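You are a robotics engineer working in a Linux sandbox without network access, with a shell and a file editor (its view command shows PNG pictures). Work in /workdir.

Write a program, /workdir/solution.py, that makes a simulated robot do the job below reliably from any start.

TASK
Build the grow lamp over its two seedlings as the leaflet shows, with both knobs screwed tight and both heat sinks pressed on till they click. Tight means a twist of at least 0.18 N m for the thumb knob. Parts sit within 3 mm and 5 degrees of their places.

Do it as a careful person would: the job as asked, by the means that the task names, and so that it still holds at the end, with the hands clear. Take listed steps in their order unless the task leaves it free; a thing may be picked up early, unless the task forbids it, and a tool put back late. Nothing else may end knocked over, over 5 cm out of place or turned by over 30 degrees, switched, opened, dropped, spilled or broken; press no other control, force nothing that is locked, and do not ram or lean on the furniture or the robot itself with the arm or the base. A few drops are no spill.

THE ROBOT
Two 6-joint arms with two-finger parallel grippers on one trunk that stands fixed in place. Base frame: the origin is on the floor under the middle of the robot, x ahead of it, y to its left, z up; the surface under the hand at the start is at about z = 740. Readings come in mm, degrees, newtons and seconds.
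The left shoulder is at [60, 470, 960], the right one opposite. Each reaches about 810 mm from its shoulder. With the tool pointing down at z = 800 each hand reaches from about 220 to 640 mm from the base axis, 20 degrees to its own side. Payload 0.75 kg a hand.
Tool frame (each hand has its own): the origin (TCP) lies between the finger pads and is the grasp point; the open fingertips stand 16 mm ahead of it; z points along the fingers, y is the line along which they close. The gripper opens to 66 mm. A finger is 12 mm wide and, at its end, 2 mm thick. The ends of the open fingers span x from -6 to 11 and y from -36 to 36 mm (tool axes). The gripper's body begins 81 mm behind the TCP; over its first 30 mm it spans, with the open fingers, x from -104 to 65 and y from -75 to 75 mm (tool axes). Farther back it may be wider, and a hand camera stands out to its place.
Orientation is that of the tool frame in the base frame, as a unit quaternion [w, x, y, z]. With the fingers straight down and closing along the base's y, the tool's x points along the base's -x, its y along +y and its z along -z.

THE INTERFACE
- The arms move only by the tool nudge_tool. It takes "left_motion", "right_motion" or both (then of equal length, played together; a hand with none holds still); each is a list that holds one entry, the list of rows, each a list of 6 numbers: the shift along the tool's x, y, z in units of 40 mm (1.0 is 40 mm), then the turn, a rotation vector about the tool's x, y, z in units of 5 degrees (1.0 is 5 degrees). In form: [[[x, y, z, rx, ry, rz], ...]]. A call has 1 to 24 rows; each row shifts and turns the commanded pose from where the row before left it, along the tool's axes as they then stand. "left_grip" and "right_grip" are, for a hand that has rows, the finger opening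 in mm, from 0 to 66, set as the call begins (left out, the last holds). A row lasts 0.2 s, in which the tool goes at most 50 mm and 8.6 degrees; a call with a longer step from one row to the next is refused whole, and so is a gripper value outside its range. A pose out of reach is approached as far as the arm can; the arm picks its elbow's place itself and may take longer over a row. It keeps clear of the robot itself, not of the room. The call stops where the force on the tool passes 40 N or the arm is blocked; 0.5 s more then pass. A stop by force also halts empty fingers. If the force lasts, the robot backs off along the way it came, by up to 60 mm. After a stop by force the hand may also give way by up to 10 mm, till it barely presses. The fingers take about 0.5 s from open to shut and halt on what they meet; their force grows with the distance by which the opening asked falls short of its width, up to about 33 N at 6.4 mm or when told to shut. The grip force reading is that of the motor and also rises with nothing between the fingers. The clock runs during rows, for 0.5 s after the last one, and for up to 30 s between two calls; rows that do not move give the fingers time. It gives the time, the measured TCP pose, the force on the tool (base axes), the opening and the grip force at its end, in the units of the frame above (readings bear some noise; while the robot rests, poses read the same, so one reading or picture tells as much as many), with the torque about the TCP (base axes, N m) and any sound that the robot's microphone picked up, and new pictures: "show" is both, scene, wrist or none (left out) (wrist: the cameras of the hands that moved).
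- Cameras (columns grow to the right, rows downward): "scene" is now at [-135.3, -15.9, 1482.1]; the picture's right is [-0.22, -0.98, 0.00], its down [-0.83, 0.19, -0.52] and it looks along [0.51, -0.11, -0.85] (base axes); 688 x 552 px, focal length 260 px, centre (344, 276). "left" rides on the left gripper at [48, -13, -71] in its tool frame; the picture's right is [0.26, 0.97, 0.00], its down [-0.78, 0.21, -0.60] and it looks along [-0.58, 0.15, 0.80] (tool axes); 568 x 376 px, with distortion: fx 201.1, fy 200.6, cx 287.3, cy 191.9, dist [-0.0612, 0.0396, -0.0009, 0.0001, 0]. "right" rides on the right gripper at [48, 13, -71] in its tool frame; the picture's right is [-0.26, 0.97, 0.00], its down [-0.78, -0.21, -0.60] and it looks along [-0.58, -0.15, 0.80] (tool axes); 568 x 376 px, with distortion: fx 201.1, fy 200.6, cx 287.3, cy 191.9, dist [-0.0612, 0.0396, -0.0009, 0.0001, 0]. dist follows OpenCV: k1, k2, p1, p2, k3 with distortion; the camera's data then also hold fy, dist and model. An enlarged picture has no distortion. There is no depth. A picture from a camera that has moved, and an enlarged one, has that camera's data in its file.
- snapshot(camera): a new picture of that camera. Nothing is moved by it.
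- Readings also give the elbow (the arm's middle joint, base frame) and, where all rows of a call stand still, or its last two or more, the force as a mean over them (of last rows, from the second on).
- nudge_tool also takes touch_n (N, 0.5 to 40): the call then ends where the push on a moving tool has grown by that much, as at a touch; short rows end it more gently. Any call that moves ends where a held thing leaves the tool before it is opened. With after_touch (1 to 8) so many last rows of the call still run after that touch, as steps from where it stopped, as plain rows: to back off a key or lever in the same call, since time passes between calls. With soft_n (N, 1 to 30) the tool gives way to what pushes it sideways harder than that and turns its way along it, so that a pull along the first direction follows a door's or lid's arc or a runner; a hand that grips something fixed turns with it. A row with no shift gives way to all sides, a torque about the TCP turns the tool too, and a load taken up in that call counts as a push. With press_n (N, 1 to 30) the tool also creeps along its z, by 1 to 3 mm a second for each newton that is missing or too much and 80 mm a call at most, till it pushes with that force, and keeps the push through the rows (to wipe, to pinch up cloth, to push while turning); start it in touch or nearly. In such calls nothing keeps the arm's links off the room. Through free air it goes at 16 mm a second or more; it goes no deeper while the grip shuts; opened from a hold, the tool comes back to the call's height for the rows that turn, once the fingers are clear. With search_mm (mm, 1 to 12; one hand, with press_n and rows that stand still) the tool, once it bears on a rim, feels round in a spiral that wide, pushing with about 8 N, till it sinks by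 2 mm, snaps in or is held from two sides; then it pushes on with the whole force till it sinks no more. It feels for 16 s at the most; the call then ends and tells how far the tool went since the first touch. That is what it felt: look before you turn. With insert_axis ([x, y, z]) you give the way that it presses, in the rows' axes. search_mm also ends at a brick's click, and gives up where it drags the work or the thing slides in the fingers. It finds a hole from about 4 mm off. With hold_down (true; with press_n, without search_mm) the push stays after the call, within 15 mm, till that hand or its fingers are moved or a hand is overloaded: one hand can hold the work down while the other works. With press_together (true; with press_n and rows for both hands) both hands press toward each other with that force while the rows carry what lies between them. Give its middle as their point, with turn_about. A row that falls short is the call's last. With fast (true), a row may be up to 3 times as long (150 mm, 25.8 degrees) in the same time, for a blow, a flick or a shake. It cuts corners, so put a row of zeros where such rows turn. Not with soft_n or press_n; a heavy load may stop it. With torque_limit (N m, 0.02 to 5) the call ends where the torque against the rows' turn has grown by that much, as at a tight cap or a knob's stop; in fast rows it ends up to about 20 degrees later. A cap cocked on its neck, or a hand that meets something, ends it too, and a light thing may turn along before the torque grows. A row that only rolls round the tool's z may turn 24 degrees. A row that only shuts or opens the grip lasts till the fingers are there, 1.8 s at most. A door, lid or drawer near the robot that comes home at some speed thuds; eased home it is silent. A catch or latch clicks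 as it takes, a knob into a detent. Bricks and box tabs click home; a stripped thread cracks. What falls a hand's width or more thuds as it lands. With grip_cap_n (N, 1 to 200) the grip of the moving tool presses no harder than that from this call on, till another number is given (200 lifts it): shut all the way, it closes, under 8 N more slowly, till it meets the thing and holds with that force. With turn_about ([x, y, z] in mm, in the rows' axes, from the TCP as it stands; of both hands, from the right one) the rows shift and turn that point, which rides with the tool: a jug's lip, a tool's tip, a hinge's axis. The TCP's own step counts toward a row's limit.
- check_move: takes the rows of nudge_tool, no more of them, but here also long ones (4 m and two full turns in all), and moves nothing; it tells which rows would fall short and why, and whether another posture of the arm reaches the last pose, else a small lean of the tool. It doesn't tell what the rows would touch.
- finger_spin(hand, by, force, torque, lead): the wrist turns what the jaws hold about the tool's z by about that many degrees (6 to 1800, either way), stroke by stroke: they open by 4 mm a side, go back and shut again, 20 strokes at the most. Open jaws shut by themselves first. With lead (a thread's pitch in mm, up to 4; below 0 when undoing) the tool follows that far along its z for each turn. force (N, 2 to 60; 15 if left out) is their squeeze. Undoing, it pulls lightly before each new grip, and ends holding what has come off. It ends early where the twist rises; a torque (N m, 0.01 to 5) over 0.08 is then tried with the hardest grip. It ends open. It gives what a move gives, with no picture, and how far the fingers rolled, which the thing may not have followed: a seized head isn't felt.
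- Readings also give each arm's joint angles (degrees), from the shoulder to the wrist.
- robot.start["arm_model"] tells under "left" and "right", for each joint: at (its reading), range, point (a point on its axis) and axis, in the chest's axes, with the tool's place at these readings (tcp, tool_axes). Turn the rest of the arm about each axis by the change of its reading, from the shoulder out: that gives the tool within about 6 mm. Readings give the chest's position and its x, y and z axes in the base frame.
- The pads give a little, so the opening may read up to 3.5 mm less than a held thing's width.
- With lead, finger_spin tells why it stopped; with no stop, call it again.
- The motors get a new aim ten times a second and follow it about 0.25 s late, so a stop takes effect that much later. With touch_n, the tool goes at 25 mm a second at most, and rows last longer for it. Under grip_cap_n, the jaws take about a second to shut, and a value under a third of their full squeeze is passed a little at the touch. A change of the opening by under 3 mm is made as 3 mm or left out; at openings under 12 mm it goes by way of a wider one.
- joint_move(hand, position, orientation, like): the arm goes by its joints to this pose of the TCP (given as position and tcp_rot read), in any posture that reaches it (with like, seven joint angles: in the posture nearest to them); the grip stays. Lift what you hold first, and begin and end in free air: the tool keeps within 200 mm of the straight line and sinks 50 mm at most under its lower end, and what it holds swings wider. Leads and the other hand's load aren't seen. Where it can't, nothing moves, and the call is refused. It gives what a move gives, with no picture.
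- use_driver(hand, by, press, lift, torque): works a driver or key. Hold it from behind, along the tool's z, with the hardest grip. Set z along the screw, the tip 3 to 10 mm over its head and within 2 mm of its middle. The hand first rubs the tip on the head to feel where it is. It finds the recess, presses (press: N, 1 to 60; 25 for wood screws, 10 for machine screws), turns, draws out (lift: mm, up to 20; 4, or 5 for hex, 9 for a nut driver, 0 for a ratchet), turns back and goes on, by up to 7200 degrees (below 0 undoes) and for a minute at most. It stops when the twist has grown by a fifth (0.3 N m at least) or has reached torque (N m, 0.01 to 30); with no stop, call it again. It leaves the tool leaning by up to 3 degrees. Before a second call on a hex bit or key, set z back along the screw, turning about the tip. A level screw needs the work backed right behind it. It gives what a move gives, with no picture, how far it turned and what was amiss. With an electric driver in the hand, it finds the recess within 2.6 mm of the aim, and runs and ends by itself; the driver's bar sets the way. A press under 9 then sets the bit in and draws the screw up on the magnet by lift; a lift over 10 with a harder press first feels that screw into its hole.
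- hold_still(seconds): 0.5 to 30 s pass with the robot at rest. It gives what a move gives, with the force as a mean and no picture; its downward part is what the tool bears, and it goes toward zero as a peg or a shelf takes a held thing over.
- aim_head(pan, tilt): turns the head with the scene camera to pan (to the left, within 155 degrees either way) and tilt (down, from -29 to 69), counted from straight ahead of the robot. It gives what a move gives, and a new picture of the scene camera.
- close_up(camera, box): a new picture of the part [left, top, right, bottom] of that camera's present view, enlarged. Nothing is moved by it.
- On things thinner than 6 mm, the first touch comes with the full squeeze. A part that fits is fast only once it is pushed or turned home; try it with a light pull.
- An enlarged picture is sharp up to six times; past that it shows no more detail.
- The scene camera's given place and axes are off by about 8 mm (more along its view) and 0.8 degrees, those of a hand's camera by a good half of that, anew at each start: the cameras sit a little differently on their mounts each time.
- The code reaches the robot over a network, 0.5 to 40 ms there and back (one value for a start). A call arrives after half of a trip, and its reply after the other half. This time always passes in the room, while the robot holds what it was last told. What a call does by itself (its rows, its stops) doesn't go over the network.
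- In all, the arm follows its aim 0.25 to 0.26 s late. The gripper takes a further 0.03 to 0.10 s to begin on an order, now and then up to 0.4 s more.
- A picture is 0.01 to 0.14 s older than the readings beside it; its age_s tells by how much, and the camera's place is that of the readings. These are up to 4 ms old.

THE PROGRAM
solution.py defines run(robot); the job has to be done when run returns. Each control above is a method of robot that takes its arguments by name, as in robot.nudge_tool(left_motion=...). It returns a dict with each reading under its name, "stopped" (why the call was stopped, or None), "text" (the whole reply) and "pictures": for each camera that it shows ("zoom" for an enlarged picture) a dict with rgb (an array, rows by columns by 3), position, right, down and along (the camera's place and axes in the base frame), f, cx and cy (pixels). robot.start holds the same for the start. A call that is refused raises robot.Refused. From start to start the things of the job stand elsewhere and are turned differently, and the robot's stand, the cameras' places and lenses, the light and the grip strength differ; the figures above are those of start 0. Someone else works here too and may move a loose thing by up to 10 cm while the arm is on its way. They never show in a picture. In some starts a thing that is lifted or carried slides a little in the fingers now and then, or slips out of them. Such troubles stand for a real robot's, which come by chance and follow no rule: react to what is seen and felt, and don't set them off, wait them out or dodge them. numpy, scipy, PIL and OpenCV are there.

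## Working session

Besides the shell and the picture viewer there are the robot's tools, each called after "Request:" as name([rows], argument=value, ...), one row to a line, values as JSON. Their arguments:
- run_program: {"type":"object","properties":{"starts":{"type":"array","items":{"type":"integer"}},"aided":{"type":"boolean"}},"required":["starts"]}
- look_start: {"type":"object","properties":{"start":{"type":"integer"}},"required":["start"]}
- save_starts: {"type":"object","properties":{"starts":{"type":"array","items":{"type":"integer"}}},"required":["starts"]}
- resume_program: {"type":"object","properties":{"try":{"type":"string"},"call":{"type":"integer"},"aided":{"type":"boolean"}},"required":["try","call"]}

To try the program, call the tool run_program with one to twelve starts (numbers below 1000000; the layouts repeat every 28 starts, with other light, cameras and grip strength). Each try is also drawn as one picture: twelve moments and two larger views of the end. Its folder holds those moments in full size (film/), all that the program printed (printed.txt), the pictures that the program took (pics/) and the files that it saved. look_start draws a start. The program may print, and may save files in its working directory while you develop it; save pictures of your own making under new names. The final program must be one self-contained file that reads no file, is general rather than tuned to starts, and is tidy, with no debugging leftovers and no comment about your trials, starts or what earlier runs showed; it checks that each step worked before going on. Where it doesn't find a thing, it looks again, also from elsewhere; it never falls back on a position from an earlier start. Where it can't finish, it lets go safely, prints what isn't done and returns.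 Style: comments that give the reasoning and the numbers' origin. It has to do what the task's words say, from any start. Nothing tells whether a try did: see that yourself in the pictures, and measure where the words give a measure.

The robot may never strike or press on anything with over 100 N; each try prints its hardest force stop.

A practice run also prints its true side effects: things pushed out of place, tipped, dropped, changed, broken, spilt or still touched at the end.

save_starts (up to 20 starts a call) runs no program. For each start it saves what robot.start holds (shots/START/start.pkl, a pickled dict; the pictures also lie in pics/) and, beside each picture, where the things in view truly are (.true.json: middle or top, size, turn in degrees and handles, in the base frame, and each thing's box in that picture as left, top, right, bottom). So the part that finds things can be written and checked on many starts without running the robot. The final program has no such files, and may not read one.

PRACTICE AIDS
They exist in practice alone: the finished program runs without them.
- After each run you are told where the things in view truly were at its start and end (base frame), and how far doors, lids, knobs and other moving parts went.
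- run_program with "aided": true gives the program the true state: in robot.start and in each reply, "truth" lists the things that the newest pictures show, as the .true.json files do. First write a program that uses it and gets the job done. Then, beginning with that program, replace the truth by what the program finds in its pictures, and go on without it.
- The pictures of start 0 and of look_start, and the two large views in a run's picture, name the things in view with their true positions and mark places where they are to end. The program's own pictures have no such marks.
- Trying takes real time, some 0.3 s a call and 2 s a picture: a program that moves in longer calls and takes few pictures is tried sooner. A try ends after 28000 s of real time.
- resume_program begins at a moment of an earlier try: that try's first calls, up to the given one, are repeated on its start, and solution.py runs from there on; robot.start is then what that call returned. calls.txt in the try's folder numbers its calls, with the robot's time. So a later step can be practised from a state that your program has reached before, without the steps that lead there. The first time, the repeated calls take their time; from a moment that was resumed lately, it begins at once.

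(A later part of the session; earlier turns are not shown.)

```bash
cd /workdir && wc -l src/*.py && cat src/00_head.py src/10_shapes.py src/15_parts.py
```

```text
   93 src/00_head.py
  145 src/10_shapes.py
  134 src/15_parts.py
  172 src/20_vision.py
  188 src/30_arm.py
  217 src/40_rig.py
  191 src/45_survey.py
  202 src/50_plan.py
  200 src/55_handling.py
  215 src/60_job.py
 1757 total
import copy
import itertools
import re

import cv2
import numpy as np
from scipy import ndimage
from scipy.optimize import least_squares
from scipy.spatial.transform import Rotation

inv = np.linalg.inv
norm = np.linalg.norm
TABLE = 740.0  # height of the work top (task text)
UP = np.array([0.0, 0.0, 1.0])


class Trouble(Exception):
    """A step did not work out."""


# ---------------------------------------------------------------- poses (mm, degrees)

def turn(vector):
    return cv2.Rodrigues(np.radians(np.asarray(vector, float)))[0]


def turn_of(rot):
    return np.degrees(Rotation.from_matrix(rot).as_rotvec())


def pose(at=(0, 0, 0), by=(0, 0, 0)):
    """4x4 pose from a position and a rotation (vector or matrix)."""
    m = np.eye(4)
    m[:3, :3] = by if np.ndim(by) == 2 else turn(by)
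    m[:3, 3] = at
    return m


def apply(m, points):
    return np.asarray(points) @ m[:3, :3].T + m[:3, 3]


def shifted(m, by):
    return pose(by) @ m


def raised(m, height):
    return shifted(m, height * UP)


def yaw_of(m):
    return np.degrees(np.arctan2(m[1, 0], m[0, 0]))


def tilt_of(m):
    return np.degrees(np.arccos(np.clip(m[2, 2], -1, 1)))


def upright(at, yaw=0.0):
    return pose(at, (0, 0, yaw))


def standing(m):
    return upright(m[:3, 3], yaw_of(m))


def swivel(point, angle):
    """A turn about the upright line through a point."""
    return upright(point, angle) @ pose(-np.asarray(point))


def wrap(angle, period=360.0):
    return (angle + period / 2) % period - period / 2


def between(a, b, part):
    """The pose that part of the straight way from a to b."""
    return pose(a[:3, 3] + part * (b[:3, 3] - a[:3, 3]),
                turn(part * turn_of(b[:3, :3] @ a[:3, :3].T)) @ a[:3, :3])


def span_of(a, b):
    """The length of that way; a degree of turn counts as 5 mm."""
    return max(norm(b[:3, 3] - a[:3, 3]), 5 * norm(turn_of(a[:3, :3].T @ b[:3, :3])))


def tool_pose(at, heading=0.0, lean=0.0):
    """Fingers down, then leant towards heading; they close level, across the heading.

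    The hand camera looks along the heading. With a positive lean it hangs under the fingers.
    """
    return pose(at, turn((0, 0, heading)) @ turn((0, 180 - lean, 0)))


# ---------------------------------------------------------------- shapes

# In Lab: the direction in which each colour differs from the table and the other parts.
BLACK, WHITE, GREEN, BLUE = (-1, 0, 0), (0.6, 0, -0.8), (-0.3, -0.95, 0), (-0.5, 0, -0.87)
PINK, CLAY, WOOD, STEEL = (0, 0.87, -0.5), (-0.45, 0.85, 0.25), (-0.7, 0.3, 0.65), (0, 0, 0)


class Edges:
    """Edge samples: place, direction, outward direction, expected colour step, weight."""

    def __init__(self, table):
        self.table = table
        self.at, self.along, self.out, self.hue = (table[:, i:i + 3] for i in (0, 3, 6, 9))
        self.weight = table[:, 12]

    def only(self, keep):
        return Edges(self.table[keep])


class Solid:
    """A profile swept round an upright axis, or round a rectangle of half sizes core.

    The profile runs counter-clockwise in (radius, height). Each point carries the weight of its ring of
    edges where that is an outline and where it is a crease, and that of the side edges up to the next point.
    lobes is the height of eight waves round it; bevel is how much its rounded corners lack.
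    """

    def __init__(self, hue, profile, at=(0, 0), core=None, spacing=2.5, lobes=0.0, bevel=0.0):
        self.hue, self.at, self.core = hue, np.array([*at, 0.0]), core
        self.spacing, self.lobes, self.bevel = spacing, lobes, bevel
        self.profile = np.array([[*point, 0, 0, 0][:5] for point in profile], float)
        self.corner = self.profile[:, :2].min(0) - 0.2
        cells = np.round((self.profile[:, :2] - self.corner) * 10).astype(np.int32)
        filled = cv2.fillPoly(np.zeros(cells.max(0)[::-1] + 3, np.uint8), [cells], 1)
        self.filled = cv2.erode(filled, np.ones((3, 3), np.uint8)) > 0
        self.hull = np.vstack([self.ring(r, z)[0] + self.at for r, z in self.profile[:, :2] if r > 0])

    def radius(self, points):
        x, y = points[..., 0] - self.at[0], points[..., 1] - self.at[1]
        if self.core is None:
            return np.hypot(x, y) - (self.lobes and self.lobes * np.cos(8 * np.arctan2(y, x)))
        return np.maximum(np.maximum(np.abs(x) - self.core[0], np.abs(y) - self.core[1]), 0)

    def contains(self, points):
        rows, columns = self.filled.shape
        r = np.clip((np.maximum(self.radius(points), 0.2) - self.corner[0]) * 10 + 0.5, 0, columns - 1)
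        z = np.clip((points[..., 2] - self.corner[1]) * 10 + 0.5, 0, rows - 1)
        return self.filled[z.astype(int), r.astype(int)]

    def ring(self, r, z):
        """Points round the solid and the level outward direction at each."""
        if self.core is None:
            angle = np.linspace(0, 2 * np.pi, max(12, int(2 * np.pi * r / self.spacing)), endpoint=False)
            out = np.column_stack([np.cos(angle), np.sin(angle), 0 * angle])
            points = (r + self.lobes * np.cos(8 * angle))[:, None] * out + z * UP
            out = np.cross(np.roll(points, -1, 0) - np.roll(points, 1, 0), UP) if self.lobes else out
            return points, out / norm(out, axis=1)[:, None]
        points, outs = [], []
        for axis, sign in itertools.product((0, 1), (-1, 1)):
            half = self.core[1 - axis] + r
            count = max(3, int(2 * half / self.spacing))
            out = np.tile(sign * np.eye(3)[axis], (count, 1))
            points.append((self.core[axis] + r) * out + z * UP
                          + np.outer(np.linspace(-half, half, count + 2)[1:-1], np.eye(3)[1 - axis]))
            outs.append(out)
        return np.vstack(points), np.vstack(outs)

    def edges(self, eye):
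        """Rows of edge samples that face the eye; an edge is an outline where only one of its faces does."""
        eye, rows = eye - self.at, [np.zeros((0, 13))]

        def add(points, along, first, second, outline, crease):
            facing = sum(((eye - points) * face).sum(1) > 0 for face in (first, second))
            weight = np.choose(facing, [0, outline, crease])
            rows.append(np.column_stack([points + self.at, along + 0 * points, first + second + 0 * points,
                                         np.outer(facing == 1, self.hue), weight])[weight > 0])

        run = np.roll(self.profile[:, :2], -1, 0) - self.profile[:, :2]
        normals = run[:, ::-1] * (1, -1) / norm(run, axis=1)[:, None]
        for i, (r, z, outline, crease, side) in enumerate(self.profile):
            (nr, nz), (dr, dz) = normals[i], run[i]
            if outline or crease:
                points, out = self.ring(r, z)
                add(points, np.cross(UP, out), normals[i - 1, 0] * out + normals[i - 1, 1] * UP, nr * out + nz * UP,
                    outline, crease)
            if not side:
                continue
            part = np.linspace(0, 1, max(2, int(norm(run[i]) / self.spacing)) + 2)[1:-1, None]
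            if self.core is not None:
                for sx, sy in itertools.product((-1, 1), (-1, 1)):
                    out = np.array([sx, sy, 0])
                    points = out * (*self.core, 0) + (r + part * dr - self.bevel) * out + (z + part * dz) * UP
                    add(points, dr * out + dz * UP, np.array([sx * nr, 0, nz]), np.array([0, sy * nr, nz]), side,
                        0.3 * side)
                continue
            grazing = (r - nz * (eye[2] - z) / nr) / np.hypot(*eye[:2])
            for sign in (-1, 1) if abs(grazing) < 0.9 else ():
                angle = np.arctan2(eye[1], eye[0]) + sign * np.arccos(grazing)
                out = np.array([np.cos(angle), np.sin(angle), 0])
                row = np.r_[dr * out + dz * UP, nr * out + nz * UP, self.hue, side]
                rows.append(np.column_stack([self.at + (r + part * dr) * out + (z + part * dz) * UP,
                                             np.tile(row, (len(part), 1))]))
        return np.vstack(rows)


class Shape:
    """Solids with upright bores (x, y, radius) through them. The origin is the middle of the foot."""

    def __init__(self, *solids, bores=()):
        self.solids, self.bores = solids, bores
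        self.hull = np.vstack([solid.hull for solid in solids])
        self.low, self.high = self.hull.min(0) - 0.5, self.hull.max(0) + 0.5

    def contains(self, points, hue=None):
        inside = np.zeros(points.shape[:-1], bool)
        for solid in self.solids:
            if hue is None or solid.hue == hue:
                inside |= solid.contains(points)
        for x, y, r in self.bores:
            inside &= np.hypot(points[..., 0] - x, points[..., 1] - y) > r + 0.1
        return inside

    def hides(self, points, eye, hue=None, sign=1):
        """Whether the shape lies on the way from each point to the eye (sign -1: behind the point)."""
        ray = sign * (eye - points) / norm(eye - points, axis=1)[:, None] + 1e-9
        ends = np.sort([(self.low - points) / ray, (self.high - points) / ray], axis=0)
        enter, leave = np.maximum(ends[0].max(1), 0.8), ends[1].min(1)
        hit = enter < leave
        depth = enter[hit, None] + np.outer((leave - enter)[hit], np.linspace(0, 1, 40) ** 1.5)
        hit[hit] = self.contains(points[hit, None] + depth[..., None] * ray[hit, None], hue).any(1)
        return hit

    def edges(self, eye):
        tables = []
        for solid in self.solids:
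            edges = Edges(solid.edges(eye))
            # An outline that lies over more of the same colour is only a crease.
            own = edges.hue.any(1) & self.hides(edges.at + 0.5 * edges.out, eye, solid.hue, -1)
            edges.hue[own] = 0
            edges.weight[own] *= 0.4
            tables.append(edges.table)
        edges = Edges(np.vstack(tables))
        return edges.only(~self.hides(edges.at + 0.1 * edges.out, eye))



# ---------------------------------------------------------------- the parts (sizes measured in close-ups)

HOLE, STUD = 52.0, 118.0  # from the lamp's middle to its big holes and to its posts
PLATE, SHOULDER, POST_TOP, BAR_TOP = 14.5, 140.0, 164.0, 14.0


class Kind:
    """A sort of part: its shape, and how it is gripped.

    symmetry is the turn that leaves it looking the same (0: round); keyed says that its turn counts at its
    place. tip is the lowest height on it that the fingertips may go to; headings and offsets list the grips.
    fill is how much of its picture must have its colour; thread how far it has to be screwed down.
    """

    def __init__(self, name, shape, symmetry=0, keyed=False, width=0.0, tip=0.0, headings=range(0, 360, 15),
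                 offsets=(0,), force=200, bulk=None, fill=0.5, thread=0.0):
        self.name, self.shape, self.symmetry, self.keyed = name, shape, symmetry, keyed
        self.width, self.tip, self.headings, self.offsets, self.force = width, tip, headings, offsets, force
        self.bulk = [solid.hull for solid in shape.solids + ((bulk,) if bulk else ())]
        self.height = max(hull[:, 2].max() for hull in self.bulk)
        self.radius, self.fill, self.thread = norm(shape.hull[:, :2], axis=1).max(), fill, thread
        self.opening = min(66.0, width + 20)
        self.hover = self.height - tip + 12  # how far above the grip the open fingers are clear of it
        self.per_mm = np.degrees(1 / max(shape.high[0], 25))  # the turn that moves its ends by 1 mm
        self.surround = 35 if name == "bar" else shape.high[0] * 1.25 + 15  # how much round its place is looked at

    def grip(self, heading, lean, offset=0.0):
        """The tool's pose in the part's frame. The pads bear 9 mm ahead of the TCP and end 16 mm ahead of it."""
        c, s = np.cos(np.radians(lean)), np.sin(np.radians(lean))
        return upright((0, 0, 0), heading) @ tool_pose((-offset - 9 * s, 0, self.tip + 16 * c + 6 * s), 0, lean)


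BASE = Kind("base", Shape(
    Solid(WHITE, [(0, 0), (3.6, 0), (6, 2.4, .4), (6, PLATE - 2.4, .4), (3.6, PLATE, .4), (0, PLATE)],
          core=(130, 44), spacing=6),
    Solid(WHITE, [(5.8, 14), (9, 14), (9, 20.5, .2, .2), (5.8, 20.5, .2, .3)], core=(90, 33), spacing=6),
    *[Solid(BLACK, [(10.3, 10), (14.3, 10), (14.3, PLATE, 1, 1, 1), (14.3, 38, 1, .5), (12.3, 38, 0, .3),
                    (10.3, 36, 0, .3)], (x, 0), (0, 0)) for x in (-STUD, STUD)]), 180)

SAUCER = Kind("saucer", Shape(
    Solid(GREEN, [(0, 0), (7.3, 0), (8, 1, 1), (8, 12.2, 1), (7.2, 13, 1), (5.3, 13, 0, .3), (5.3, 2.5), (0, 2.5)],
          core=(87, 30), spacing=4),
    *[Solid(GREEN, [(21.4, 2.5, 0, .2), (24, 2.5, 0, .2), (24, 12.5, .7, .7), (21.4, 12.5, .7, .7)], (x, 0))
      for x in (-HOLE, HOLE)],
    Solid(GREEN, [(0, 2.5), (6, 2.5), (6, 33.3, .4, .3), (0, 34)], core=(0, 9.5))),
    180, True, width=12, tip=14, headings=(90, 270))

# Only the pot is fitted in pictures, but its leaves take room. It is thin plastic, so the grip is capped.
POT = Kind("pot", Shape(
    Solid(CLAY, [(0, 0), (20.1, 0, 1, 0, 1), (24.3, 38.5), (26.2, 38.5, 1, .3, 1), (26.2, 50.5, 1, .5),
                 (24.1, 50.5, 0, 1), (24.1, 46), (0, 46)])),
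    width=52.4, tip=33, force=15, fill=0.12, bulk=Solid(GREEN, [(0, 50), (30, 50), (30, 80), (0, 80)]))

POST = Kind("post", Shape(
    Solid(STEEL, [(0, 0), (9.7, .3, 1, .5), (10, 1, 0, 0, .5), (10, SHOULDER - 1), (9.7, SHOULDER - .3, 1, .5),
                  (9, SHOULDER), (0, SHOULDER)], core=(0, 0), bevel=0.28),
    Solid(STEEL, [(0, SHOULDER), (3.9, SHOULDER, 0, 0, .5), (3.9, 162, .3, 0, .5), (2.95, POST_TOP, 1, .5),
                  (0, POST_TOP)], spacing=1.2)),
    90, True, width=20, tip=105, headings=(0, 90, 180, 270))

HOLDER = Kind("post holder", Shape(
    Solid(WOOD, [(0, 0), (5, 0, 1), (5, 10, 1, .3), (0, 10)], core=(17, 53), spacing=4),
    *[Solid(WOOD, [(11.7, 9), (16.7, 9, 0, 0, .5), (16.7, 28, .5, .5), (11.7, 28, 0, .7)], (0, y), (0, 0))
      for y in (-33, 33)]), 180, fill=0.2)

BAR_BORES = [(sign * x, 0, r) for sign in (-1, 1) for x, r in ((HOLE, 18.2), (STUD, 4.2))]
BAR = Kind("bar", Shape(
    Solid(WHITE, [(0, 0), (5, 0, .7, 0, .5), (5, BAR_TOP, .7, .3), (0, BAR_TOP)], core=(129, 21), spacing=5),
    *[Solid(WHITE, [(r, 0, .3, .3), (r + 2, 0), (r + 2, BAR_TOP), (r, BAR_TOP, 1, 1)], (x, y), spacing=1 + r / 12)
      for x, y, r in BAR_BORES], bores=BAR_BORES),
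    180, True, width=52, tip=1.5, headings=(0, 180), offsets=(0, 30, 60, 90, 115))

KNOB = Kind("knob", Shape(
    Solid(BLACK, [(0, 0), (9, 0, 1, .5, 1), (9, 15), (0, 15)], spacing=1.5),
    Solid(BLACK, [(0, 13.5), (13.8, 13.5, 1, .2), (13.8, 24.8, 1, .2), (12.6, 26, 1, .2), (0, 26)],
          spacing=1.2, lobes=0.7)),
    45, width=28.5, tip=11, thread=7)

SHADE = Kind("shade", Shape(
    Solid(BLACK, [(14, 0), (16.4, 0, 1), (17.9, 1.5, 1, 0, 1), (17.9, 26), (23, 26, 1, .2, 1), (23, 37, 1, .4),
                  (20, 37, 0, .2, 1), (20, 42.5, 1, .2), (18.5, 44, 1, .4), (14.5, 44, 0, .3), (13.3, 42.8, 0, .3),
                  (13.3, 36), (8.8, 36, .5, .3), (8.8, 26, .5, .3)])),
    width=46, tip=27.5)

MODULE = Kind("light module", Shape(
    Solid(PINK, [(0, 0), (12, 0, 1), (13, 1, 1, 0, 1), (13, 17, 1, .2), (12, 18, 1, .2), (9, 18, 0, 1),
                 (6, 18, 0, 1), (3, 18, 0, 1), (0, 18)], spacing=2)),
    width=26, tip=9)

SINK = Kind("heat sink", Shape(
    Solid(BLUE, [(0, 17), (20.4, 17), (20.4, 0), (24, 0, 1, .5, 1), (24, 22, 1, .3), (0, 22)]),
    *[Solid(BLUE, [(0, 21), (1, 21, 0, 0, .3), (1, 31, .7, .4), (0, 31)], (6 * i, 0), (0, half - 1), spacing=3.5)
      for i, half in enumerate((14, 19.7, 22.6, 23.6, 22.6, 19.7, 14), -3)]),
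    180, True, width=48, tip=4)

# Sections of one finger: z, x from and to, y from and to (outwards from its pad); tool axes.
FINGER = [(17, -6.5, 7.5, 0, 3), (-25, -17, 19, 1.5, 20), (-50, -24, 26, 3, 29), (-64, -28, 30, 4, 31)]


def finger_sections(gap, side):
    return np.array([[(x, side * (gap / 2 + y), z) for x in (x0, x1) for y in (y0, y1)]
                     for z, x0, x1, y0, y1 in FINGER], float)


def grid(*spans, pitch=14.0):
    """Points that fill a box."""
    return np.array(list(itertools.product(*[np.linspace(a, b, int(np.ceil((b - a) / pitch)) + 1) for a, b in spans])))


# The gripper behind its fingers, with some room to spare: finger rail, camera bracket, camera, motor.
BODY = np.vstack([grid((-36, 36), (-80, 80), (-74, -74)), grid((-24, 24), (-80, 80), (-112, -112)),
                  grid((-109, -36), (-48, 48), (-76, -76)), grid((-109, -109), (-48, 48), (-140, -90)),
                  grid((40, 70), (-36, 36), (-60, -60)), grid((72, 72), (-36, 36), (-115, -74)),
                  grid((45, 45), (-42, 42), (-225, -120))])


def gripper_points(gap):
    corners = np.array([finger_sections(gap, side) for side in (-1, 1)])
    fingers = np.linspace(corners[:, :-1], corners[:, 1:], 4).reshape(-1, 3)
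    return np.vstack([fingers - (0, 0, 1), BODY])


class Thing:
    """A part as last seen."""

    def __init__(self, kind, m):
        self.kind, self.pose = kind, m
        self.measured = self.fitted = False  # seen by a hand's camera; built in

    @property
    def at(self):
        return self.pose[:3, 3]
```

```bash
cd /workdir && cat src/20_vision.py src/30_arm.py
```

```text
# ---------------------------------------------------------------- pictures and outline fitting

SEEN = 0.45  # the share of an outline that must lie on edges; a wrong match gets about 0.3


def camera_pose(picture):
    u, _, v = np.linalg.svd(np.column_stack([picture["right"], picture["down"], picture["along"]]))
    return pose(picture["position"], u @ v)


def jogged(m, step, frame):
    """The pose m moved by a step (shifts, turns) given in that frame of the part."""
    return m @ frame @ pose(step[:3], step[3:]) @ inv(frame)


class View:
    """An enlarged (so undistorted) picture, with the camera's pose and whatever blocks its sight."""

    def __init__(self, picture, camera):
        self.rgb = picture["rgb"]
        self.lab = cv2.cvtColor(self.rgb.astype(np.float32) / 255, cv2.COLOR_RGB2Lab)
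        self.f = picture["f"]
        self.middle = np.array([picture["cx"], picture["cy"]]) - 0.5
        self.size = np.array(self.rgb.shape[1::-1])
        self.camera = camera
        self.blocked = np.zeros(self.rgb.shape[:2], np.uint8)

    def pixels(self, points, camera=None):
        seen = apply(inv(self.camera if camera is None else camera), points)
        return self.middle + self.f * seen[..., :2] / np.maximum(seen[..., 2:], 5.0)

    def block(self, corners):
        """Mark the picture of a convex body as not to be trusted."""
        hull = cv2.convexHull(np.clip(self.pixels(corners), -2e4, 2e4).astype(np.int32))
        cv2.fillConvexPoly(self.blocked, hull, 1)

    def open_at(self, uv):
        x, y = np.clip(np.round(uv), 0, self.size - 1).astype(int).T
        return (uv > 3).all(1) & (uv < self.size - 4).all(1) & (self.blocked[y, x] == 0)

    def on_plane(self, uv, height):
        ray = self.camera[:3, :3] @ np.append((np.asarray(uv) - self.middle) / self.f, 1)
        return self.camera[:3, 3] + ray * (height - self.camera[2, 3]) / ray[2]

    def scale(self, point):
        """Pixels per mm at that point."""
        return self.f / max(apply(inv(self.camera), point)[2], 20.0)

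    def outline(self, shape, m, others=()):
        """The edges of the shape at pose m that this view shows: samples, pixels, outward normals."""
        eye = self.camera[:3, 3]
        edges = shape.edges(apply(inv(m), eye))
        points = apply(m, edges.at)
        uv = self.pixels(points)
        keep = self.open_at(uv)
        for other, where in others:
            keep[keep] = ~other.hides(apply(inv(where), points[keep]), apply(inv(where), eye))
        edges, points, uv = edges.only(keep), points[keep], uv[keep]
        along = self.pixels(points + 0.05 * edges.along @ m[:3, :3].T) - uv
        normal = along[:, ::-1] * (1, -1) / (norm(along, axis=1)[:, None] + 1e-9)
        outward = self.pixels(points + 0.05 * edges.out @ m[:3, :3].T) - uv
        return edges, uv, normal * np.where((normal * outward).sum(1) < 0, -1, 1)[:, None]

    def find_edges(self, edges, uv, normal, span):
        """Look span pixels either way along each normal; gives the offsets and strengths of the best steps."""
        steps = np.arange(-span - 2, span + 2.01, 0.5)
        profile = 0
        for aside in (-2, -1, 0, 1, 2):
            at = (uv + aside * normal[:, ::-1] * (1, -1))[:, None] + steps[:, None] * normal[:, None]
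            profile = profile + cv2.remap(self.lab, at.astype(np.float32), None, cv2.INTER_LINEAR,
                                          borderMode=cv2.BORDER_REPLICATE) / 5
        change, steps = profile[:, :-4] - profile[:, 4:], steps[2:-2]
        # Against other things a part's colour says which way the step must go; a crease may go either way.
        strength = np.where(edges.hue.any(1)[:, None], np.maximum((change * edges.hue[:, None]).sum(2), 0),
                            norm(change, axis=2))
        peak = np.zeros(strength.shape, bool)
        peak[:, 1:-1] = (strength[:, 1:-1] >= strength[:, 2:]) & (strength[:, 1:-1] > strength[:, :-2])
        best = np.clip((np.sqrt(strength) * peak * np.exp(-(steps / span) ** 2)).argmax(1), 1, len(steps) - 2)
        a, b, c = (strength[np.arange(len(uv)), best + k] for k in (-1, 0, 1))
        offset = steps[best] + 0.25 * np.clip((a - c) / np.minimum(a - 2 * b + c, -1e-6), -2, 2)
        return offset, b * peak[np.arange(len(uv)), best]

    def search(self, shape, m, extent, others=(), frame=np.eye(4), budget=5000):
        """Try a grid of poses within extent of m (steps as in jogged); gives the best score and pose."""
        edges, uv, normal = self.outline(shape, m, others)
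        if len(uv) < 8:
            return 0.0, m
        few = slice(None, None, len(uv) // 160 + 1)
        edges, uv, normal, extent = edges.only(few), uv[few], normal[few], np.array(extent, float)
        # The grid is as fine as the budget allows, and the picture is blurred to match it.
        travel = extent * [np.percentile(norm(self.pixels(apply(jogged(m, d, frame), edges.at)) - uv, axis=1), 80)
                           for d in np.eye(6)]
        pitch = 1.5
        while np.prod(2 * np.round(travel / pitch) + 1) > budget:
            pitch *= 1.15
        counts = np.round(travel / pitch).astype(int)
        grid = np.array(list(itertools.product(*[np.arange(-n, n + 1) / max(n, 1) for n in counts])))
        moves = grid * extent
        turned = apply(inv(frame), edges.at) @ Rotation.from_rotvec(-moves[:, 3:], degrees=True).as_matrix()
        shrink = max(1.0, pitch / 2)
        small = cv2.resize(cv2.GaussianBlur(self.lab, (0, 0), 0.45 * pitch), None, fx=1 / shrink, fy=1 / shrink)
        gx, gy = (cv2.Sobel(small, cv2.CV_32F, dx, 1 - dx) * pitch / shrink / 6 for dx in (1, 0))
        cells = np.clip((self.pixels(apply(m @ frame, turned + moves[:, None, :3])) + 0.5) / shrink, 0,
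                        np.array(small.shape[1::-1]) - 1).astype(int)
        score = np.zeros(len(moves))
        for i, ((c, s), hue, weight) in enumerate(zip(normal, edges.hue, edges.weight)):
            x, y = gx[cells[:, i, 1], cells[:, i, 0]], gy[cells[:, i, 1], cells[:, i, 0]]
            step = np.maximum(-(c * x + s * y) @ hue, 0) if hue.any() else norm(c * x + s * y, axis=1)
            score += weight * np.tanh(np.maximum(step - norm(c * y - s * x, axis=1), 0) / 5)
        score *= (1 - 0.03 * (grid ** 2).sum(1)) / (edges.weight.sum() + 3)
        best = jogged(m, moves[score.argmax()], frame)
        if pitch > 3.5:
            return self.search(shape, best, extent * np.minimum(1.7 / np.maximum(counts, 1), 0.7), others, frame)
        return score.max(), best


def edge_weights(edges, offset, strength, span):
    """Faint edges and those far off the outline count for little."""
    return edges.weight * np.clip(strength / 8, 0, 1) / (1 + (offset / (0.3 * span)) ** 2) ** 2


def fit(views, shape, start, freedom, spans=(2.5, 1.5, 1.0, 0.7), others=(), prior=None, frame=np.eye(4)):
    """Refine a pose till the shape's edges lie on those in the views.

    freedom is how far the pose may be from the prior (steps as in jogged), spans how far
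    edges are sought in each round (mm). Gives the pose, the matched share of the outline and the covariance.
    """
    m, prior, stiffness = start, start if prior is None else prior, np.diag(1 / np.square(freedom, dtype=float))
    for span_mm in spans:
        found = []
        for view in views:
            edges, uv, normal = view.outline(shape, m, others)
            if len(uv):
                span = max(2.0, span_mm * view.scale(m[:3, 3]))
                offset, strength = view.find_edges(edges, uv, normal, span)
                found.append((view, edges, uv + offset[:, None] * normal, normal, strength, span))
        if not found:
            return m, 0.0, inv(stiffness)
        for _ in range(3):
            drift = inv(prior @ frame) @ m @ frame
            lhs, rhs = stiffness.copy(), -stiffness @ np.r_[drift[:3, 3], turn_of(drift[:3, :3])]
            matched = total = 0
            for view, edges, target, normal, strength, span in found:
                miss = [((view.pixels(apply(jogged(m, d, frame), edges.at)) - target) * normal).sum(1)
                        for d in np.vstack([np.zeros(6), 0.01 * np.eye(6)])]
                slope = (np.column_stack(miss[1:]) - miss[0][:, None]) / 0.01
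                # Neighbouring samples err alike, so each is taken as good to half a search span only.
                weight = edge_weights(edges, miss[0], strength, span) / (0.5 * span) ** 2
                lhs += slope.T @ (weight[:, None] * slope)
                rhs -= slope.T @ (weight * miss[0])
                matched += edges.weight[(np.abs(miss[0]) < 0.55 * span) & (strength > 2.5)].sum()
                total += edges.weight.sum()
            step = np.linalg.solve(lhs, rhs)
            m, share = jogged(m, step, frame), matched / (total + 3)
    return m, share, inv(lhs)



def locate(views, shape, m, extent, freedom, others=(), frame=np.eye(4)):
    """Search the first view within extent of m, then fit in all; gives what fit gives."""
    count = int(np.ceil(extent[5] / 12))  # the outline is worked out anew every 24 degrees
    yaws = (np.arange(count) * 2 + 1 - count) * extent[5] / count if count else [0]
    extent = (*extent[:5], extent[5] / max(count, 1))
    _, start = max((views[0].search(shape, jogged(m, (0, 0, 0, 0, 0, yaw), frame), extent, others, frame)
                    for yaw in yaws), key=lambda found: found[0])
    # The prior keeps the height and tilt that are expected, at the place and turn that were found.
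    drift = inv(m @ frame) @ start @ frame
    prior = jogged(m, (*drift[:2, 3], 0, 0, 0, yaw_of(drift)), frame)
    pixel = 1 / views[0].scale(start[:3, 3])
    return fit(views, shape, start, freedom, np.maximum((1.6, 1.1, 0.7, 0.6), np.array((6, 4, 3, 2.5)) * pixel),
               others, prior, frame)

# ---------------------------------------------------------------- the arms

UPPER_ARM, FOREARM, HAND = np.array([60.0, 0.0, 300.0]), 300.0, 199.8  # from arm_model
JOINT_LOW = np.array([-170, -100, 2, -170, -100, -170.0])  # arm_model's ranges, less a margin
JOINT_HIGH = np.array([170, 68, 172, 170, 120, 170.0])
STRETCH = 598.0  # shoulder to wrist; the links add up to 606, and the aim must be free to lead
# A sliding joint trails its aim by this much (degrees); the shoulder's share grows with the arm's reach.
FRICTION = np.array([0.13, 0.0, 0.40, 0.22, 0.22, 0.18])
SHOULDER_FRICTION = 0.0022  # degrees per mm of reach
STIFFNESS = np.array([43, 265, 227, 78, 37, 10.4])  # N m per radian, from the forces read while pressing
SLIP = np.array([0.05, 0.09, 0.10, 0.12, 0.12, 0.12])  # scatter of where a joint sticks again (degrees)


def about_y(angle):
    c, s = np.cos(np.radians(angle)), np.sin(np.radians(angle))
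    return np.array([[c, 0, s], [0, 1, 0], [-s, 0, c]])


def about_z(angle):
    c, s = np.cos(np.radians(angle)), np.sin(np.radians(angle))
    return np.array([[c, -s, 0], [s, c, 0], [0, 0, 1]])


class Arm:
    """One arm. Poses given to it and read from it are true ones, with the joints' zero errors taken out.

    The controller's aim can't be read, so it is tracked here. Each joint trails that aim by its
    friction and sags a little; moves lead the aim by the one and learn the other as they go.
    """

    def __init__(self, rig, name):
        self.rig, self.name = rig, name
        self.sign = 1 if name == "right" else -1
        model = rig.robot.start["arm_model"][name]
        self.shoulder = np.array(model["point"][1]) + np.round(rig.robot.start["chest position"])
        self.zero = np.zeros(6)  # true joint angles less read ones
        self.bias = np.array([0, -0.4, 0.1, 0, -0.2, 0])  # aim less angle, friction aside
        self.way = np.zeros(6)  # -1 to 1: which way each joint last slid
        self.read(rig.robot.start)
        self.aim = self.chain(self.q)[2]
        self.lens = rig.robot.start["pictures"][name]
        self.nominal_mount = inv(self.aim) @ camera_pose(self.lens)
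        self.mount = self.nominal_mount
        self.opening = 66.0
        self.load = self.hold = self.clasp = None  # the thing in the fingers, its pose in the tool's frame, the grip

    def chain(self, q):
        """Joint points, joint axes and tool pose at these angles."""
        s = self.sign
        swing = about_z(s * q[0])
        elbow = self.shoulder + swing @ about_y(q[1]) @ UPPER_ARM
        fore = swing @ about_y(q[1] + q[2])
        wrist = elbow + FOREARM * fore[:, 2]
        hand = fore @ about_z(s * q[3]) @ about_y(q[4])
        points = np.array([self.shoulder, self.shoulder, elbow, wrist, wrist, wrist])
        axes = np.array([s * UP, swing[:, 1], swing[:, 1], s * fore[:, 2], hand[:, 1], s * hand[:, 2]])
        return points, axes, pose(wrist + HAND * hand[:, 2], hand @ about_z(s * q[5]))

    def solve(self, m):
        """Joint angles for a pose, elbow up and wrist bent down; out of reach, the arm is stretched."""
        x, y, z = m[:3, 3] - HAND * m[:3, 2] - self.shoulder
        upper, span = norm(UPPER_ARM), norm([x, y, z])
        bend = np.arccos(np.clip((span ** 2 - upper ** 2 - FOREARM ** 2) / (2 * upper * FOREARM), -1, 1))
        lift = np.arctan2(np.hypot(x, y), z) - np.arctan2(FOREARM * np.sin(bend), upper + FOREARM * np.cos(bend))
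        crook = np.arctan2(UPPER_ARM[0], UPPER_ARM[2])
        swing, q1, q2 = np.degrees([np.arctan2(y, x), lift - crook, bend + crook])
        r = (about_z(swing) @ about_y(q1 + q2)).T @ m[:3, :3]
        q3, q4, q5 = np.degrees([np.arctan2(r[1, 2], r[0, 2]), np.arccos(np.clip(r[2, 2], -1, 1)),
                                 np.arctan2(r[2, 1], -r[2, 0])])
        return np.array([self.sign * swing, q1, q2, self.sign * q3, q4, self.sign * q5])

    def angles(self, m):
        """The read angles at which the tool truly stands at m."""
        return self.solve(m) - self.zero

    def true_pose(self, q):
        return self.chain(q + self.zero)[2]

    def slack(self, m):
        """How far inside its reach (mm) and joint ranges (degrees) the arm is at m; below 0 it can't."""
        if norm(m[:3, 3] - HAND * m[:3, 2] - self.shoulder) > STRETCH + 6:
            return -10.0
        q = self.angles(m)
        span = norm(self.chain(q)[0][3] - self.shoulder)
        # The wrist is kept well bent and the forearm little rolled: a straight wrist flips over.
        return min(STRETCH - span, *(q - JOINT_LOW), *(JOINT_HIGH - q), q[4] - 15, 75 - abs(q[3]))

    def read(self, reply):
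        """Fuse the readings of pose (0.1 mm, 0.12 degrees) and joints (0.1 degrees) into joint angles."""
        q = np.delete(np.array(reply[self.name + "_joint angles"], float), 2)
        w, x, y, z = reply[self.name + "_tcp_rot"]
        points, axes, m = self.chain(q)
        miss = np.r_[(reply[self.name + "_position"] - m[:3, 3]) / 0.1,
                     turn_of(Rotation.from_quat([x, y, z, w]).as_matrix() @ m[:3, :3].T) / 0.12, np.zeros(6)]
        slope = np.vstack([np.radians(np.cross(axes, m[:3, 3] - points).T) / 0.1, axes.T / 0.12, np.eye(6) / 0.1])
        self.q = q + np.linalg.lstsq(slope, miss, rcond=None)[0]
        self.gap = reply[self.name + "_finger_gap"]

    @property
    def tool(self):
        return self.true_pose(self.q)

    def send(self, aims, **options):
        """Play a list of aim poses as rows; ends at the first stop and tells why."""
        longest = 126 if options.get("fast") else 42  # a row may turn by 8.6 degrees, a fast one three times that
        aims = [between(a, b, (i + 1) / count) for a, b in zip([self.aim] + aims, aims)
                for count in [int(span_of(a, b) / longest) + 1] for i in range(count)]
        for first in range(0, len(aims), 24):
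            rows, before = [], self.aim
            for aim in aims[first:first + 24]:
                step = inv(before) @ aim
                rows.append([*map(float, step[:3, 3] / 40), *map(float, turn_of(step[:3, :3]) / 5)])
                before = aim
            reply = self.rig.call("nudge_tool", **{self.name + "_motion": [rows], self.name + "_grip": self.opening},
                                  **options)
            stop = reply["stopped"] or ("out of reach" if "out of reach" in reply["text"] else None)
            self.aim = self.chain(self.q)[2] if stop else before
            if self.lost_load():
                raise Trouble(f"the {self.load.kind.name} slipped out of the fingers")
            if stop:
                return stop
        return None

    def lost_load(self):
        return self.load is not None and self.gap < self.load.kind.width - 6

    def paced(self, path, pace):
        """The way through these joint angles cut into rows of up to pace mm, easing in and out."""
        path = np.array([self.q] + list(path))
        fine = np.vstack([path[:1]] + [np.linspace(a, b, int(np.abs(b - a).max() / 2) + 2)[1:]
                                       for a, b in zip(path, path[1:])])
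        poses = [self.chain(q)[2] for q in fine]
        way = np.cumsum([0] + [span_of(a, b) + 1e-6 for a, b in zip(poses, poses[1:])])
        steps = []
        while sum(steps) < way[-1]:
            count = len(steps) + 1
            steps = [min(pace, 4 * 2.2 ** i, 2.5 * 2.0 ** (count - 1 - i)) for i in range(count)]
        marks = np.cumsum(steps) * way[-1] / sum(steps)
        return np.column_stack([np.interp(marks, way, column) for column in fine.T])

    def follow(self, path, pace=30.0, free=True, rest=0, **options):
        """Go through a list of joint angles (with no pace, one a row). In free air the sag is learnt."""
        start, before, aims = self.q, self.q, []
        self.way *= 0.6  # a joint that is not needed is eased, or it would creep on
        for q in self.paced(path, pace) if pace else path:
            self.way = np.clip(self.way + (q - before) / 0.03, -1, 1)
            friction = FRICTION.copy()
            friction[1] = SHOULDER_FRICTION * norm((self.chain(q)[0][3] - self.shoulder)[:2])
            aims.append(self.chain(q + self.bias + self.way * friction)[2])
            before = q
        stop = self.send(aims + aims[-1:] * rest, **options)
        if free and not stop:
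            driven = (np.abs(self.way) > 0.9) & (np.abs(before - start) > 0.02)
            self.bias += 0.8 * driven * np.clip(before - self.q, -1, 1)
        return stop

    def line(self, goal, pace=15.0, **options):
        """Straight to a pose."""
        here = self.tool
        count = int(span_of(here, goal) / 10) + 1
        return self.follow([self.angles(between(here, goal, (i + 1) / count)) for i in range(count)], pace, **options)

    def settle(self, goal, point=(0, 0, 0), side=0.5, height=1.5, tilt=0.7, spin=1.0, tries=5):
        """Bring that point of the tool to where the goal pose has it, within these tolerances.

        Every joint that slides adds its own scatter, so only those move that are worth it.
        """
        weight = 1 / np.array([side, side, height, tilt, tilt, spin])
        for left in range(tries, -1, -1):
            points, axes, here = self.chain(self.q + self.zero)
            miss = weight * np.r_[apply(goal, point) - apply(here, point), turn_of(goal[:3, :3] @ here[:3, :3].T)]
            worst = max(norm(miss[:2]), *np.abs(miss[2:]))
            if worst < 1 or not left:
                return worst
            slope = weight[:, None] * np.vstack([np.radians(np.cross(axes, apply(here, point) - points).T), axes.T])
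            options = []
            for used in list(itertools.product((0, 1), repeat=6))[1:]:
                part = slope * used
                step = np.linalg.solve(part.T @ part + 0.3 * np.eye(6), part.T @ miss)
                options.append((norm(miss - part @ step) ** 2 + 0.5 * norm(part * SLIP) ** 2, used, step))
            self.follow([self.q + min(options)[2]])

    def grip(self, opening, force=200, rows=1):
        self.opening = float(opening)
        self.send([self.aim] * rows, grip_cap_n=force)
        return self.gap
```

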